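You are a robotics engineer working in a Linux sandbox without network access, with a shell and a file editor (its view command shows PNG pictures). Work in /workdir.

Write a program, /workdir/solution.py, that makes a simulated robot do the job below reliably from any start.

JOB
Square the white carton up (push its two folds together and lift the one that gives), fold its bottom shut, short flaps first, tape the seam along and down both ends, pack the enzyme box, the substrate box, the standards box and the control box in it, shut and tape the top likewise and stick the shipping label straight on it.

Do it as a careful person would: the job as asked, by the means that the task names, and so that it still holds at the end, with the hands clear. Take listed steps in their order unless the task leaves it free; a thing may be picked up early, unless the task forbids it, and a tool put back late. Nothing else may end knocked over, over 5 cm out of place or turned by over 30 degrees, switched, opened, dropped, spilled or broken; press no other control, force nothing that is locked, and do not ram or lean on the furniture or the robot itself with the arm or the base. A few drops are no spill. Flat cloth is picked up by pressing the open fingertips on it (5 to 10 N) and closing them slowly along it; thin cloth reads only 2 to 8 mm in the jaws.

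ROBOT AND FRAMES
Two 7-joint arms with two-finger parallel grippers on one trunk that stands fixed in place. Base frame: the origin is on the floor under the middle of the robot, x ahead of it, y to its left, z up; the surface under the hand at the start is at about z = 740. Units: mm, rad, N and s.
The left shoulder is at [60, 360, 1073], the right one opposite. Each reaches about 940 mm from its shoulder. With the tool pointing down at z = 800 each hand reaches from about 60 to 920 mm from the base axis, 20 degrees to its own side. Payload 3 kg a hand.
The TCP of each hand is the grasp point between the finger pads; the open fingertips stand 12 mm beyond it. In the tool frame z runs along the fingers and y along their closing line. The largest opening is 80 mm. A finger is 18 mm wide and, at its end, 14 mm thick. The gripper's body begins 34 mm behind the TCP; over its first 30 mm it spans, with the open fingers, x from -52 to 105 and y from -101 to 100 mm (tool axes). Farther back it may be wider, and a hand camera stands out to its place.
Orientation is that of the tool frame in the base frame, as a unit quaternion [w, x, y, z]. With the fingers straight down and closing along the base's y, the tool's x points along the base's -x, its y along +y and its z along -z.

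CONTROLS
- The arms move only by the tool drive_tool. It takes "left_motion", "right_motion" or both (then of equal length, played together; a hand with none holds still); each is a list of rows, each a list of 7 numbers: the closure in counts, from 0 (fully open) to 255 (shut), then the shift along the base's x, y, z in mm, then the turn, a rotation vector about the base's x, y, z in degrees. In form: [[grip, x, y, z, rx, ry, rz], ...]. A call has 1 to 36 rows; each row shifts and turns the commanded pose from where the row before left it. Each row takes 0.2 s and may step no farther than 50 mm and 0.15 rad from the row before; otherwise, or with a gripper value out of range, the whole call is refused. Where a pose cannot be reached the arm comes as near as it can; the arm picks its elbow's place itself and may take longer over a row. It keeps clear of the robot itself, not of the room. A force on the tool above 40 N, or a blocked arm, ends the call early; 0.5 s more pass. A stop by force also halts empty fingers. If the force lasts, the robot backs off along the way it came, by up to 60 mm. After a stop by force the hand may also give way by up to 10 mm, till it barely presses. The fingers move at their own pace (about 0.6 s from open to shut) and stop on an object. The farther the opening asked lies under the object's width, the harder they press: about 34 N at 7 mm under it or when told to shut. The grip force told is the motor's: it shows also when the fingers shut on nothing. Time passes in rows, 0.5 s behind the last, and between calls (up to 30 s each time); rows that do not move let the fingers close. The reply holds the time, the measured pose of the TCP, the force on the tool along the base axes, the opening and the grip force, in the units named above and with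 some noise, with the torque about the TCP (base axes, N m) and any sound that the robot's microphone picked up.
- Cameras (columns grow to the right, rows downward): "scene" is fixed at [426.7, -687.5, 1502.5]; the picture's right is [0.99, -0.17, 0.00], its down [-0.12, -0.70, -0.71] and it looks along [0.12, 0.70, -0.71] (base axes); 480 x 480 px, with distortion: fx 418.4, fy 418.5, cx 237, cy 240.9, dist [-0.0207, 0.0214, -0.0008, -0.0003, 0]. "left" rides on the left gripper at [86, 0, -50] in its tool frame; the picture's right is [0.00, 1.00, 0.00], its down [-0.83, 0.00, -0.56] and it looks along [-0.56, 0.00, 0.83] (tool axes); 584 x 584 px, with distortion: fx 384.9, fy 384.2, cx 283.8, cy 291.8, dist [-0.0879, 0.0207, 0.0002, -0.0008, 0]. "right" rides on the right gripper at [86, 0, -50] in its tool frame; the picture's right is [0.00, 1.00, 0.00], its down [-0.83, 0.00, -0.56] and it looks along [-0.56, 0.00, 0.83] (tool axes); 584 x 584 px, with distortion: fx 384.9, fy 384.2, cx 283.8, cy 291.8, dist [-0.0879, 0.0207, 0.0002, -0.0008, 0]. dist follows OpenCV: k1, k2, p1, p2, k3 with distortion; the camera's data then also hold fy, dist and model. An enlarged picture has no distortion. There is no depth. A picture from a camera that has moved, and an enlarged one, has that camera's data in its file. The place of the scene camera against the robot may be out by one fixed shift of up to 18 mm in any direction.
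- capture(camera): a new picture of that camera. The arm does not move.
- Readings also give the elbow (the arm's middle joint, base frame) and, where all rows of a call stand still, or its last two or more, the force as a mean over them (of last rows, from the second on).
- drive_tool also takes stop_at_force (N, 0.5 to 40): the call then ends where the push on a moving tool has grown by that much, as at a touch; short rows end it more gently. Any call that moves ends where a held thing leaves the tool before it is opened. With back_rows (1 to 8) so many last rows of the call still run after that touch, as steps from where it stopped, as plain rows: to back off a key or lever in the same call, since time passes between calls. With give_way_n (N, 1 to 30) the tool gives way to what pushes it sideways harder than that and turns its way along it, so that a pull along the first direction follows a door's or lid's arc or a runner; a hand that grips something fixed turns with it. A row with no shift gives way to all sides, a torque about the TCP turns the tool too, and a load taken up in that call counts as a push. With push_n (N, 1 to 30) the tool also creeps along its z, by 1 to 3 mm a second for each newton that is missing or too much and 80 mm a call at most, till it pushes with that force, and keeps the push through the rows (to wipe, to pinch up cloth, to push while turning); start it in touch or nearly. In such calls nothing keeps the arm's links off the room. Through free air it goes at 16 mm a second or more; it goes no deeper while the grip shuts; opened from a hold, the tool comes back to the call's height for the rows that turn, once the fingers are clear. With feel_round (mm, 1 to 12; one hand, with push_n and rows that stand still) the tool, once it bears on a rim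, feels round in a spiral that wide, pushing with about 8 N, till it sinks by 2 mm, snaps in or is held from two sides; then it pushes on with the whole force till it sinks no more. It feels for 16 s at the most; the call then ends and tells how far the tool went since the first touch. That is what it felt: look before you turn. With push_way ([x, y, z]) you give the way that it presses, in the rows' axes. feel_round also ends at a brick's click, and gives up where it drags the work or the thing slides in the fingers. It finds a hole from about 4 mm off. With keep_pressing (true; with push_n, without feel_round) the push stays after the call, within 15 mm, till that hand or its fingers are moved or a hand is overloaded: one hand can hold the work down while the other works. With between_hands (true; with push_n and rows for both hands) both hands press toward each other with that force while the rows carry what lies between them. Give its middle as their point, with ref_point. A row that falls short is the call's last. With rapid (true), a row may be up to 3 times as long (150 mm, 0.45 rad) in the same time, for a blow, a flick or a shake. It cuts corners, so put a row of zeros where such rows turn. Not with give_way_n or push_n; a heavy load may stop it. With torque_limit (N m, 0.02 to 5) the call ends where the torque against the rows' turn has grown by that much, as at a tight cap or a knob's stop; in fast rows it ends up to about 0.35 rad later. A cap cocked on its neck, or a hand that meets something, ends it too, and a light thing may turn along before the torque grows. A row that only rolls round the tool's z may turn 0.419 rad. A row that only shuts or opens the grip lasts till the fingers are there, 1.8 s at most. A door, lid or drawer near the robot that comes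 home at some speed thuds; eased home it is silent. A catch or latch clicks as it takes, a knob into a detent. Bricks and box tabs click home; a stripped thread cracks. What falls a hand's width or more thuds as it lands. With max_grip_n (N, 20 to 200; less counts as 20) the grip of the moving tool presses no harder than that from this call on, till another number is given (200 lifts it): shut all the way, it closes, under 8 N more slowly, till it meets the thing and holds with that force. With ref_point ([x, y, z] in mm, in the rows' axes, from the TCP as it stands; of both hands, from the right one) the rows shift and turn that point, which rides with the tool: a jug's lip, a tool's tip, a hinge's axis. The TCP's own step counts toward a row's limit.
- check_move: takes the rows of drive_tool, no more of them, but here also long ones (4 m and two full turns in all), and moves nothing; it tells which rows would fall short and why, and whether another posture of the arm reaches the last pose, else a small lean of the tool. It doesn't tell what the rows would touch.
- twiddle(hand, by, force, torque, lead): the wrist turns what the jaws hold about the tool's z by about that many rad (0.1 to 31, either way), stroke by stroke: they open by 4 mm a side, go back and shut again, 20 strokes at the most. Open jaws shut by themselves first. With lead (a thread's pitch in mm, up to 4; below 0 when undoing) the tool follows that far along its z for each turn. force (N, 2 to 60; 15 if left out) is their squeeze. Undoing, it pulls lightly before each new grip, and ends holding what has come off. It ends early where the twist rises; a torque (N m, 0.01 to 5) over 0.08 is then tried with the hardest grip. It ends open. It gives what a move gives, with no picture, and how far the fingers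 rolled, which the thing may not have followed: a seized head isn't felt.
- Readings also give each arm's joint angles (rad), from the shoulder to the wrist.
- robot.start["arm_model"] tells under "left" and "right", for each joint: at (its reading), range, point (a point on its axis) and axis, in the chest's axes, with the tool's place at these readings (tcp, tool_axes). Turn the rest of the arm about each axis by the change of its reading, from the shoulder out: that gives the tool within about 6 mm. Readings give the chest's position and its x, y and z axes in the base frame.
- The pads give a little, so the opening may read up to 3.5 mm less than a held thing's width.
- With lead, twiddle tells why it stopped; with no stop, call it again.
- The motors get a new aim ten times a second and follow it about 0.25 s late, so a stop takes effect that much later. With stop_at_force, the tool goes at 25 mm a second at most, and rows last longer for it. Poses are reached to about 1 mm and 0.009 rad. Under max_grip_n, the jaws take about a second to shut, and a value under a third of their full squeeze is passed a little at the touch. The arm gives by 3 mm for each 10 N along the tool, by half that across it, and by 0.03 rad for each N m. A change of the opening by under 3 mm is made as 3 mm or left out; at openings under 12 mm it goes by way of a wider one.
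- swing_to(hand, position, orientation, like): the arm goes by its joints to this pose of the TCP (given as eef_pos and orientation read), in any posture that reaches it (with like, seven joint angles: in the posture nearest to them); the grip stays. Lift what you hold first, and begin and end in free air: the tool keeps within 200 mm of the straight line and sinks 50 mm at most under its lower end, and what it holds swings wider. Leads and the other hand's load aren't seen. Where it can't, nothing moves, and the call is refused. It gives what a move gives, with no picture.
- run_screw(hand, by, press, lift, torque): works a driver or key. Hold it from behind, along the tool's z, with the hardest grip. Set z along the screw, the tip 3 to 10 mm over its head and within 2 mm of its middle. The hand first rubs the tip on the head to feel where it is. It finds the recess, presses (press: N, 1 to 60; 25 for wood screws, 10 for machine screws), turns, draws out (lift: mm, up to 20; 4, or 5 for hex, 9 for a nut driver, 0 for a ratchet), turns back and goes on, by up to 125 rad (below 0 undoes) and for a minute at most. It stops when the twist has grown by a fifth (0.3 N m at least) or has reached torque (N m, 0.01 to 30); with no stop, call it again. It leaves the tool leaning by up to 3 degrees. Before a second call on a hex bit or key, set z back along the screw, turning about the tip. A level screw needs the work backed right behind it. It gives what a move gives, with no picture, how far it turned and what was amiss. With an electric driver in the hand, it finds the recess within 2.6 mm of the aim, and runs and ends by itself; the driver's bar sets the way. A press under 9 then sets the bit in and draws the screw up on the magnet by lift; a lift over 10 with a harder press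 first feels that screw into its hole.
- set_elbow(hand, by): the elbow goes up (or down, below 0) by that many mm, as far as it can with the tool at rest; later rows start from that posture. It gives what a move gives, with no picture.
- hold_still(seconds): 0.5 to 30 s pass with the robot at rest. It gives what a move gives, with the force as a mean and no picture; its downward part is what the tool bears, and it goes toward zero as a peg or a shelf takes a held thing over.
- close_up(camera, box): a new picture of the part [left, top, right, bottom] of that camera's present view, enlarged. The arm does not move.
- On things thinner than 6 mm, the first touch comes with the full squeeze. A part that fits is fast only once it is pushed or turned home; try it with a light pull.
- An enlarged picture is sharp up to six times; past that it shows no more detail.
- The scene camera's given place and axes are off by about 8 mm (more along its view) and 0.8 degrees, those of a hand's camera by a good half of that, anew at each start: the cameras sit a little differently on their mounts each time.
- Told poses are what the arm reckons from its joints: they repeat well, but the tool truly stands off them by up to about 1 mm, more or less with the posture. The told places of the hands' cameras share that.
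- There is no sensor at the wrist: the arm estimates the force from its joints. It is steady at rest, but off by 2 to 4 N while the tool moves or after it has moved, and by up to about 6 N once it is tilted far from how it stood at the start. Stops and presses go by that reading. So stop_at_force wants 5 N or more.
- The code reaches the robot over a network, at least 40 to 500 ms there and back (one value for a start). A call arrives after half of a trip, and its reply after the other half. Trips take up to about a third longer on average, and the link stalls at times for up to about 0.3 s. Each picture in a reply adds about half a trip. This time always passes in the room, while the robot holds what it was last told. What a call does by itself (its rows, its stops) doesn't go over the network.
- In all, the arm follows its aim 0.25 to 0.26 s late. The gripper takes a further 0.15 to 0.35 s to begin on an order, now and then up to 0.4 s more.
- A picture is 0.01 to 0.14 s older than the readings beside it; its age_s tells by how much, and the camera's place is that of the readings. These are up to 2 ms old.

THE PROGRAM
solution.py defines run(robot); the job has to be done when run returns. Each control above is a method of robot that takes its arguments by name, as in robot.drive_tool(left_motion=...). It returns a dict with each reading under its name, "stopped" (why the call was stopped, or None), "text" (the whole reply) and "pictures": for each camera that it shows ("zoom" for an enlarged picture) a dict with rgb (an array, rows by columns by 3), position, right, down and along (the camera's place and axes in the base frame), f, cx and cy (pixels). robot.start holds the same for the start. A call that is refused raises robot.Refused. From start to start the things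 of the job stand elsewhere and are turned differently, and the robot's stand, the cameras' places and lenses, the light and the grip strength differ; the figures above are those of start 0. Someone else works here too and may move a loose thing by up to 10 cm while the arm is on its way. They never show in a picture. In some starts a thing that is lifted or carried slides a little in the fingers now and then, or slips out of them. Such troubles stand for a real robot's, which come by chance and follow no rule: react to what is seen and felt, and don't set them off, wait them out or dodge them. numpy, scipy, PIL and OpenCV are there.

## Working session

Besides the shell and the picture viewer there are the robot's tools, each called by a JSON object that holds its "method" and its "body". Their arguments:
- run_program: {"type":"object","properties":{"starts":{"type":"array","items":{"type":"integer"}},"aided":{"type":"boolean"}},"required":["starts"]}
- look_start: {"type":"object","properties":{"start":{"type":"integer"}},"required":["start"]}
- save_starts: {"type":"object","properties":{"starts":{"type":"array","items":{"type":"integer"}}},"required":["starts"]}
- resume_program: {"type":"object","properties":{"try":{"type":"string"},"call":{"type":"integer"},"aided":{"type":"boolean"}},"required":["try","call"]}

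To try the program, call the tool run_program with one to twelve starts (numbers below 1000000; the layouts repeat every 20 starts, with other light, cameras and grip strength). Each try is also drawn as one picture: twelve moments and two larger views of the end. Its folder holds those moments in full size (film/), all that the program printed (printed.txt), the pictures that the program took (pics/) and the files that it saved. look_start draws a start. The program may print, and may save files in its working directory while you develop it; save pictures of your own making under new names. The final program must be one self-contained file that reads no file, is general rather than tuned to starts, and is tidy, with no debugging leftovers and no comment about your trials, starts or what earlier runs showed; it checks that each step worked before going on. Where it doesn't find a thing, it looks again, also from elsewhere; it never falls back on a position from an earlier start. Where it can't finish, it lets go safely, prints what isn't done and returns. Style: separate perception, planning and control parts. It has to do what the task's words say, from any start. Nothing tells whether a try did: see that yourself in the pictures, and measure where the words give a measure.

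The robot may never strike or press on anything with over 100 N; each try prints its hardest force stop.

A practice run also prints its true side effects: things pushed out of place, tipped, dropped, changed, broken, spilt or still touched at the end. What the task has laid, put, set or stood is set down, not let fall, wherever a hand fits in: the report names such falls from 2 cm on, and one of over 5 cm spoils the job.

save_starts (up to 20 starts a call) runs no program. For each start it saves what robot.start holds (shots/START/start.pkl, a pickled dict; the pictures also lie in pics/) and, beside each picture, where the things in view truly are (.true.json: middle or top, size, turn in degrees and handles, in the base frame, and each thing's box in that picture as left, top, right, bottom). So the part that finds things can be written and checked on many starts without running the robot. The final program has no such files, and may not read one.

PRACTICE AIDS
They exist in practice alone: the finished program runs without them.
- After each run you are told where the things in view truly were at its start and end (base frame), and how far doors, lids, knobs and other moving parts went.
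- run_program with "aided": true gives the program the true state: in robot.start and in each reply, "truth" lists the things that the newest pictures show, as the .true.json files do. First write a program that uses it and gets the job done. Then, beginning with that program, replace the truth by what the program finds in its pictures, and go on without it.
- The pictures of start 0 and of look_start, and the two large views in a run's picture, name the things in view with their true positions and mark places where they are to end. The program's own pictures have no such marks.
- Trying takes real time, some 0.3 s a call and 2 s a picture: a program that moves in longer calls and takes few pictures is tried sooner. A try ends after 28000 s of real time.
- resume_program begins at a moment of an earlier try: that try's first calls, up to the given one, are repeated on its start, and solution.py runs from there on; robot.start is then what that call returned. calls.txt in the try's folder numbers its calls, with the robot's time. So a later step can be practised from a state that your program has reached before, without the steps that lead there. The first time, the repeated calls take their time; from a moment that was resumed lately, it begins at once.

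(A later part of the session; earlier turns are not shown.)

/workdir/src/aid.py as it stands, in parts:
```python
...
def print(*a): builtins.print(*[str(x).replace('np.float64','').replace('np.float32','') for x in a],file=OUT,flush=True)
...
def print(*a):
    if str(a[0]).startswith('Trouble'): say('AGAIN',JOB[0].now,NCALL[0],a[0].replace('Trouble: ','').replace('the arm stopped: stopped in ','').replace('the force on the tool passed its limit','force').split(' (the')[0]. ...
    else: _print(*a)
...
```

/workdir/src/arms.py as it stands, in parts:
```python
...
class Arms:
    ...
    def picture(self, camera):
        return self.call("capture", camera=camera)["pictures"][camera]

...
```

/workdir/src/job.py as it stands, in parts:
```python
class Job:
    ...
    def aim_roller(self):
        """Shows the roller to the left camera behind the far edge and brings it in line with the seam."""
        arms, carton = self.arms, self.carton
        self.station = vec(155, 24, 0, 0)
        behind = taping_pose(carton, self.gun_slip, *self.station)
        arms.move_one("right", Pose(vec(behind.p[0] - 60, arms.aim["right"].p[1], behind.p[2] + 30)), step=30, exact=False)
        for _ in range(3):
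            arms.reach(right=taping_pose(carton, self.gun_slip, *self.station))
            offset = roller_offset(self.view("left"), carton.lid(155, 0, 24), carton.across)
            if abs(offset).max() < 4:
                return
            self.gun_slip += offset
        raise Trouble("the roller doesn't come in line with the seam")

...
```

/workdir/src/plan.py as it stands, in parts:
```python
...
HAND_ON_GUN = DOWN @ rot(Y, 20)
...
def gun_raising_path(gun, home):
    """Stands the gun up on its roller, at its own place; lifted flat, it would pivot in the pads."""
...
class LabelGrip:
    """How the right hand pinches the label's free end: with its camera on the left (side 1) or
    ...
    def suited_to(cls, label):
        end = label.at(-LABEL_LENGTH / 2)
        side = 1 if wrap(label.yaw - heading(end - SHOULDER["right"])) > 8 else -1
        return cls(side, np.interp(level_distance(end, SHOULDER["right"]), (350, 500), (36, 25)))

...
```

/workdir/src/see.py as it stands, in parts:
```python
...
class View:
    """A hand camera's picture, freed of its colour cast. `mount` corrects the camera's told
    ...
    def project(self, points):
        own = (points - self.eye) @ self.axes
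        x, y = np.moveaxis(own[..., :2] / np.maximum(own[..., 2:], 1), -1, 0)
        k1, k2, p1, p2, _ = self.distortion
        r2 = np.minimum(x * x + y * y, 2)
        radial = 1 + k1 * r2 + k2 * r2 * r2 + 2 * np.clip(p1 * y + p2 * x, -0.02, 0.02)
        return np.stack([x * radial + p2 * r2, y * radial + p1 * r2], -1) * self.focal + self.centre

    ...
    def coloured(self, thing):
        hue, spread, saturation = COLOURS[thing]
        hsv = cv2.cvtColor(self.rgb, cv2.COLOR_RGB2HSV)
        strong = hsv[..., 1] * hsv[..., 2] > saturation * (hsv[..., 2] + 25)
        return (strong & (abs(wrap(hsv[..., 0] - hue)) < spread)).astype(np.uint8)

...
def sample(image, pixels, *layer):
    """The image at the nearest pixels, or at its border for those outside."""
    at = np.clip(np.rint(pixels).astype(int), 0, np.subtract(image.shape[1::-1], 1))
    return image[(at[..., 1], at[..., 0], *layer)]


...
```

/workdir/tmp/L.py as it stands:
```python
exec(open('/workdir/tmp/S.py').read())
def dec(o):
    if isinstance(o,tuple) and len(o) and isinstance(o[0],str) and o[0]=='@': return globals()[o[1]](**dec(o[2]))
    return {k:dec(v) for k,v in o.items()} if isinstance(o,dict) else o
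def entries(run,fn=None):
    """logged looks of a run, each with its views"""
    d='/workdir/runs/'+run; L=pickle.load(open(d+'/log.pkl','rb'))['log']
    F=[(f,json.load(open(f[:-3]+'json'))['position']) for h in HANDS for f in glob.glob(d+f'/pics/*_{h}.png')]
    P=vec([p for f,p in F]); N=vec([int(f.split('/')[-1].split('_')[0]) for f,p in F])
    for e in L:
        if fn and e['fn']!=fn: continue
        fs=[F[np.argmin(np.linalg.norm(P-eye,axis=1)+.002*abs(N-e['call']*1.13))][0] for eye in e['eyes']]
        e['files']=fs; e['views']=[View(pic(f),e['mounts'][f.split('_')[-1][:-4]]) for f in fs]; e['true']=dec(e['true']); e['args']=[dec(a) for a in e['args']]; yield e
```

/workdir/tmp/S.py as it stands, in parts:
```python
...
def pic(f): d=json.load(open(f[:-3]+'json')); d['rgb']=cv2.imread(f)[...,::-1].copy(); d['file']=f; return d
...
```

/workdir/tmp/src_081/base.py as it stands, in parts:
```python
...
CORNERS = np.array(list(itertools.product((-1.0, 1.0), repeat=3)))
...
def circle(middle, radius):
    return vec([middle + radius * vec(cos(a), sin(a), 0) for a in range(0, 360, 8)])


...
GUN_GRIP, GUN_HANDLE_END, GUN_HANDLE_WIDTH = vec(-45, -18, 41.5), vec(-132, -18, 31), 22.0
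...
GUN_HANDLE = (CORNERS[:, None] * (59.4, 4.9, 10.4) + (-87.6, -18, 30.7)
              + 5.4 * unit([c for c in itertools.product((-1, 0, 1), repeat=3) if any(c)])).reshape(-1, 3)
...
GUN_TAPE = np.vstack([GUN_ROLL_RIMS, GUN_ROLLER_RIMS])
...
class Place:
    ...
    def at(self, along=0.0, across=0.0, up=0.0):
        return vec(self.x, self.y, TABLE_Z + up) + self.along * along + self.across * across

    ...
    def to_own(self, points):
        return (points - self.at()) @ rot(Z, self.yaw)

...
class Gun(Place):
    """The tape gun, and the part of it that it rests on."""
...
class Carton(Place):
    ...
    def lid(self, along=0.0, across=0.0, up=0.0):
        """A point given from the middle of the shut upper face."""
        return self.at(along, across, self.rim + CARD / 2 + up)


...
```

```bash
cd /workdir; for r in 30 31 34 35 36 37; do echo $r; ./p 084_start$r | grep -E "roller_off| (gripped|laid) " | sed -E 's/ l\[[^]]*\]w[0-9.]*q[^ ]*//; s/q[-0-9.,]+//;s/roller_offset//' | tr -s ' ' | tr '\n' '|'; echo;  ./p 084_start$r | sed -n '/^peel/,$p' | grep -E " (label |at label|pinched|peeled|pinned|STOP|label_lies)" | sed -E 's/q[-0-9.,]+//g' | head -7| tr -s ' ' | cut -c1-150 | tr '\n' '|' ; echo; done; python3 - <<'E'
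exec(open('/workdir/tmp/L.py').read())
for r in ['084_start%d'%i for i in (30,31,34,35,36,37)]+['082_start28','082_start29','082_start32','074_start21','074_start22','074_start26','073_start25']:
    L=[e for e in pickle.load(open(f'/workdir/runs/{r}/log.pkl','rb'))['log'] if e['fn']=='find_label' and e['step']=='peel' and 'got' in e]
    e=L[0]; g,t=dec(e['got']),dec(e['true']); print(r,t.to_own(g.at())[:2],round(g.yaw-t.yaw,1),LabelGrip.suited_to(g),t)
E
```

```text
30
 154 gripped r[0 1 2]w22.7 | 158 [12 3] s0.89 94| 160 [1 0] s0.95 91| 194 laid r[-2 0 0]w21.8 | 450 gripped r[-2 0 5]w23.0 | 454 [10 3] s0.87 94| 456 [ 2 -1] s0.91 91| 490 laid r[ 0 0 -4]w21.8 |
 508 label 660.1 -445.2 -1.8 s0.90 | 511 at label l[0 1 0]w79.9 r[1 0 0]w59.9 | 512 pinched l[1 1 0]w79.9 r[ 5 0 13]w0.6 | 514 peeled l[1 1 0]w79.9 r[-1 0 1]w0.3 | label_lies_at 515 False s0.00 0| 523 pinned l[-8 0 18]w10.5 r[ 8 4 -8]w0.3 |
31
 197 gripped r[-3 -2 5]w22.8 | 201 [18 1] s0.88 95| 203 [-3 -2] s0.95 89| 238 laid r[ 2 -2 0]w22.0 | 508 gripped r[-2 0 5]w23.2 | 512 [13 0] s0.89 94| 514 [ 0 -1] s0.96 90| 550 laid r[1 0 2]w22.0 |
 580 label 518.5 -414.9 5.8 s0.90 | 583 at label l[ 0 -1 -1]w80.2 r[-2 -2 0]w60.0 | 584 pinched l[0 0 0]w80.2 r[-1 2 19]w1.1 | 586 peeled l[ 0 -1 -1]w80.2 r[ 1 -2 -2]w0.4 | label_lies_at 587 False s0.05 0| 595 pinned l[-6 -1 19]w9.5 r[ 4 4 -7]w0.4 |
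34
 154 gripped r[0 3 4]w23.2 | 158 [18 3] s0.87 95| 160 [-5 -2] s0.95 89| 162 [4 1] s0.93 91| 170 laid r[2 4 2]w21.8 | 200 gripped r[-1 4 4]w23.0 | 204 [18 2] s0.90 95| 206 [-1 -1] s0.93 90| 241 laid r[ 1 2 -1]w21.8 | 287 gripped r[2 3 5]w23.2 | 291 [16 2] s0.89 95| 293 [-1 -1] s0.95 90| 328 laid r[2 2 4]w21.8 | 600 gripped r[-1 3 6]w23.2 | 604 [19 3] s0.88 95| 606 [-1 -1] s0.93 90| 640 laid r[0 2 1]w21.8 |
 658 label 574.7 -371.0 -0.1 s0.79 | 661 at label l[2 0 2]w79.6 r[-1 1 2]w60.0 | STOP 662 stopped in row 4 (right hand): the force on the tool passed its limit at 40 N (the reading [ 480. 431. 1079.] [ 530. -371. 843.]| unseen 677 find_label the label isn't to be seen 0.51| unseen 695 find_label the label isn't to be seen 0.39|AGAIN peel 695 the label isn't to be seen.| unseen 707 find_label the label isn't to be seen 0.35|
35
 171 gripped r[-1 1 1]w23.7 | 175 [15 1] s0.87 94| 177 [ 2 -1] s0.89 90| 214 laid r[-1 1 -2]w21.8 | 472 gripped r[0 1 1]w23.7 | 476 [13 0] s0.88 94| 478 [1 1] s0.90 90| 517 laid r[ 0 0 -2]w21.8 |
 547 label 526.1 -469.9 0.1 s0.86 | 550 at label l[-1 2 0]w80.0 r[-3 -2 -2]w59.5 | STOP 551 stopped in row 4 (right hand): the force on the tool passed its limit at 40 N (the reading [ 481. 432. 1080.] [ 479. -469. 839.]| unseen 563 find_label the label isn't to be seen 0.29| unseen 581 find_label the label isn't to be seen 0.34|AGAIN peel 581 the label isn't to be seen.| unseen 593 find_label the label isn't to be seen 0.25|
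36
 166 gripped r[ 0 -1 4]w23.6 | 170 [-3 -1] s0.93 90| 214 laid r[ 0 -2 -2]w22.0 | 470 gripped r[1 0 3]w23.2 | 474 [-2 -1] s0.93 90| 515 laid r[ 0 -1 -1]w22.0 |
 533 label 414.2 -489.3 -33.5 s0.95 | 536 at label l[ 0 -1 1]w79.6 r[ 0 -1 2]w60.0 | 537 pinched l[ 0 -1 1]w79.6 r[-7 1 16]w4.0 | 539 peeled l[ 1 -1 2]w79.6 r[ 2 -2 1]w0.4 | label_lies_at 540 False s0.08 0| 548 pinned l[-10 0 16]w11.2 r[ 6 1 -5]w0.4 |
37
 168 gripped r[1 0 3]w23.4 | 202 gripped r[0 1 3]w23.1 | 206 [0 2] s0.92 90| 250 laid r[ 1 0 -3]w22.0 | 503 gripped r[ 0 -1 2]w23.4 | 507 [-2 -1] s0.92 90| 549 laid r[ 0 1 -3]w22.0 |
 579 label 526.7 -496.1 -0.8 s0.95 | 582 at label l[0 1 0]w80.1 r[-2 0 1]w59.8 | 583 pinched l[ 0 0 -1]w80.1 r[ 4 3 18]w1.4 | 585 peeled l[ 1 -1 0]w80.1 r[-1 1 0]w0.3 | label_lies_at 586 False s0.00 0| 594 pinned l[-4 -4 18]w10.1 r[ 3 6 -5]w0.3 |
084_start30 [ 1.07 -0.15] 0.2 LabelGrip(side=-1, swing=np.float64(25.0)) Place(x=659.0, y=-445.0, yaw=-2.0)
084_start31 [0.5  0.04] -0.2 LabelGrip(side=1, swing=np.float64(31.868784729262213)) Place(x=518.0, y=-415.0, yaw=6.0)
084_start34 [-0.25 -0.97] -0.1 LabelGrip(side=-1, swing=np.float64(28.088994752297744)) Place(x=575.0, y=-370.0, yaw=0.0)
084_start35 [1.09 0.12] 0.1 LabelGrip(side=1, swing=np.float64(30.601614701720713)) Place(x=525.0, y=-470.0, yaw=0.0)
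084_start36 [-1.02  0.12] 0.5 LabelGrip(side=-1, swing=np.float64(36.0)) Place(x=415.0, y=-490.0, yaw=-34.0)
084_start37 [-0.29 -0.11] 0.2 LabelGrip(side=1, swing=np.float64(30.025914450831134)) Place(x=527.0, y=-496.0, yaw=-1.0)
082_start28 [-0.4   0.68] -0.4 LabelGrip(side=-1, swing=np.float64(25.0)) Place(x=670.0, y=-355.0, yaw=2.0)
082_start29 [ 0.19 -0.25] 0.3 LabelGrip(side=-1, swing=np.float64(25.0)) Place(x=749.0, y=-435.0, yaw=-9.0)
082_start32 [1.03 0.07] 0.5 LabelGrip(side=1, swing=np.float64(25.04216013726401)) Place(x=581.0, y=-517.0, yaw=18.0)
074_start21 [-0.39  0.83] -0.2 LabelGrip(side=1, swing=np.float64(28.764998022579533)) Place(x=565.0, y=-347.0, yaw=12.0)
074_start22 [-0.89 -0.49] 0.4 LabelGrip(side=-1, swing=np.float64(25.0)) Place(x=662.0, y=-316.0, yaw=-22.0)
074_start26 [0.11 1.28] 0.3 LabelGrip(side=1, swing=np.float64(25.0)) Place(x=635.0, y=-341.0, yaw=24.0)
073_start25 [-0.28 -0.35] -0.2 LabelGrip(side=1, swing=np.float64(34.24923432950122)) Place(x=451.0, y=-493.0, yaw=25.0)
```

```bash
cd /workdir && python3 - <<'E'
exec(open('/workdir/tmp/L.py').read())
g=Gun(0,0,0)
hand=CORNERS*(18,101,33)+(0,0,-67); cam=CORNERS*(18,18,17)+(93,0,-65)
for p in gun_raising_path(g,g)[1::3]:
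    R=p.R@HAND_ON_GUN.T; P=(GUN_TAPE-GUN_GRIP)@R.T+p.p; H=(GUN_HANDLE-GUN_GRIP)@R.T+p.p; B=hand@p.R.T+p.p; C=cam@p.R.T+p.p
    low=P[P[:,2]<818]; i=low[:,1].argmin()
    print(round(p.p[2]-740),'rightmost low',(low[i]-740*Z).round(),'left: gun',P[:,1].max().round(),'handle',(H[H[:,1].argmax()]-740*Z).round(),'hand',B[:,1].max().round(),'cam',C[:,1].max().round(),'hand low',(B[B[:,2].argmin()]-740*Z).round())
import re
d='/workdir/runs/084_start34/'
E=[e for e in entries('084_start34','find_carton') if 240<e['call']<253 or 640<e['call']<652]
ims=[]
for e in E:
    n=int(e['files'][1].split('/')[-1].split('_')[0]); F=sorted([f for f in glob.glob(d+'pics/*t.png') if int(f.split('/')[-1].split('_')[0])>n],key=lambda f:int(f.split('/')[-1].split('_')[0]))[:2]
    for f in F:
        v=View(pic(f),e['mounts'][f.split('_')[-1][:-4]]); im=v.picture['rgb'][...,::-1].copy(); c=dec(e['got'])
        for a in range(-112,113,4):
            u=v.project(c.lid(a)); cv2.circle(im,tuple(u.astype(int).tolist()),1,(0,255,0) if sample(v.coloured('tape'),u) else (255,0,255),-1)
        ims.append(im[20:440,90:490])
cv2.imwrite('/workdir/tmp/m1.jpg',np.hstack(ims))
E
```

```text
70 rightmost low [137. -85.  54.] left: gun 58.0 handle [-147.    6.   64.] hand 77.0 cam -1.0 hand low [ -27. -124.   81.]
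99 rightmost low [ 124. -102.   52.] left: gun 53.0 handle [-143.   18.  108.] hand 68.0 cam -5.0 hand low [ -39. -126.   95.]
126 rightmost low [ 107. -114.   48.] left: gun 48.0 handle [-137.   28.  148.] hand 56.0 cam -12.0 hand low [ -54. -124.  109.]
151 rightmost low [  85. -120.   43.] left: gun 43.0 handle [-130.   35.  191.] hand 42.0 cam -21.0 hand low [ -69. -120.  123.]
172 rightmost low [  58. -119.   38.] left: gun 38.0 handle [-118.   39.  228.] hand 26.0 cam -32.0 hand low [ -85. -112.  136.]
188 rightmost low [  30. -112.   31.] left: gun 34.0 handle [-103.   39.  260.] hand 8.0 cam -45.0 hand low [-100. -102.  148.]
199 rightmost low [ -1. -99.  24.] left: gun 30.0 handle [-85.  35. 281.] hand -8.0 cam -58.0 hand low [-115.  -89.  157.]
205 rightmost low [-30. -81.  16.] left: gun 26.0 handle [-73.  29. 295.] hand -22.0 cam -69.0 hand low [-109. -138.  159.]
217 rightmost low [-60. -58.  22.] left: gun 22.0 handle [-56.  20. 315.] hand -34.0 cam -79.0 hand low [-128. -123.  167.]
224 rightmost low [-77. -31.  25.] left: gun 23.0 handle [-40.   9. 326.] hand -44.0 cam -89.0 hand low [-146. -106.  172.]
```

View /workdir/tmp/m1.jpg

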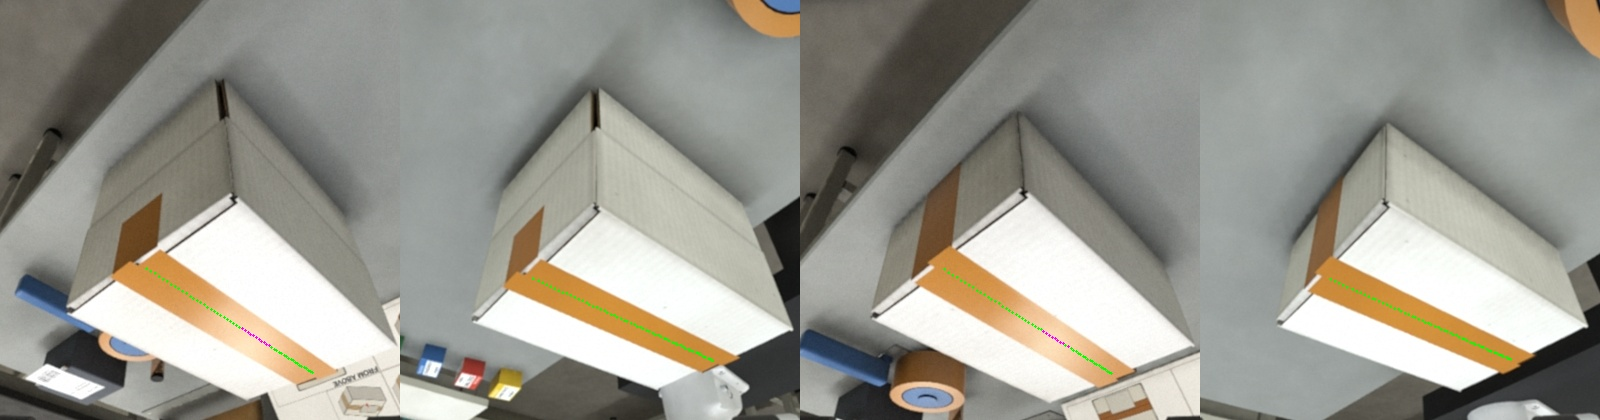

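```bash
cd /workdir && wc -l src/*.py
```

```text
    99 src/aid.py
   212 src/arms.py
   222 src/base.py
    11 src/extra.py
   766 src/job.py
   476 src/plan.py
   527 src/see.py
    14 src/truesee.py
  2327 total
```

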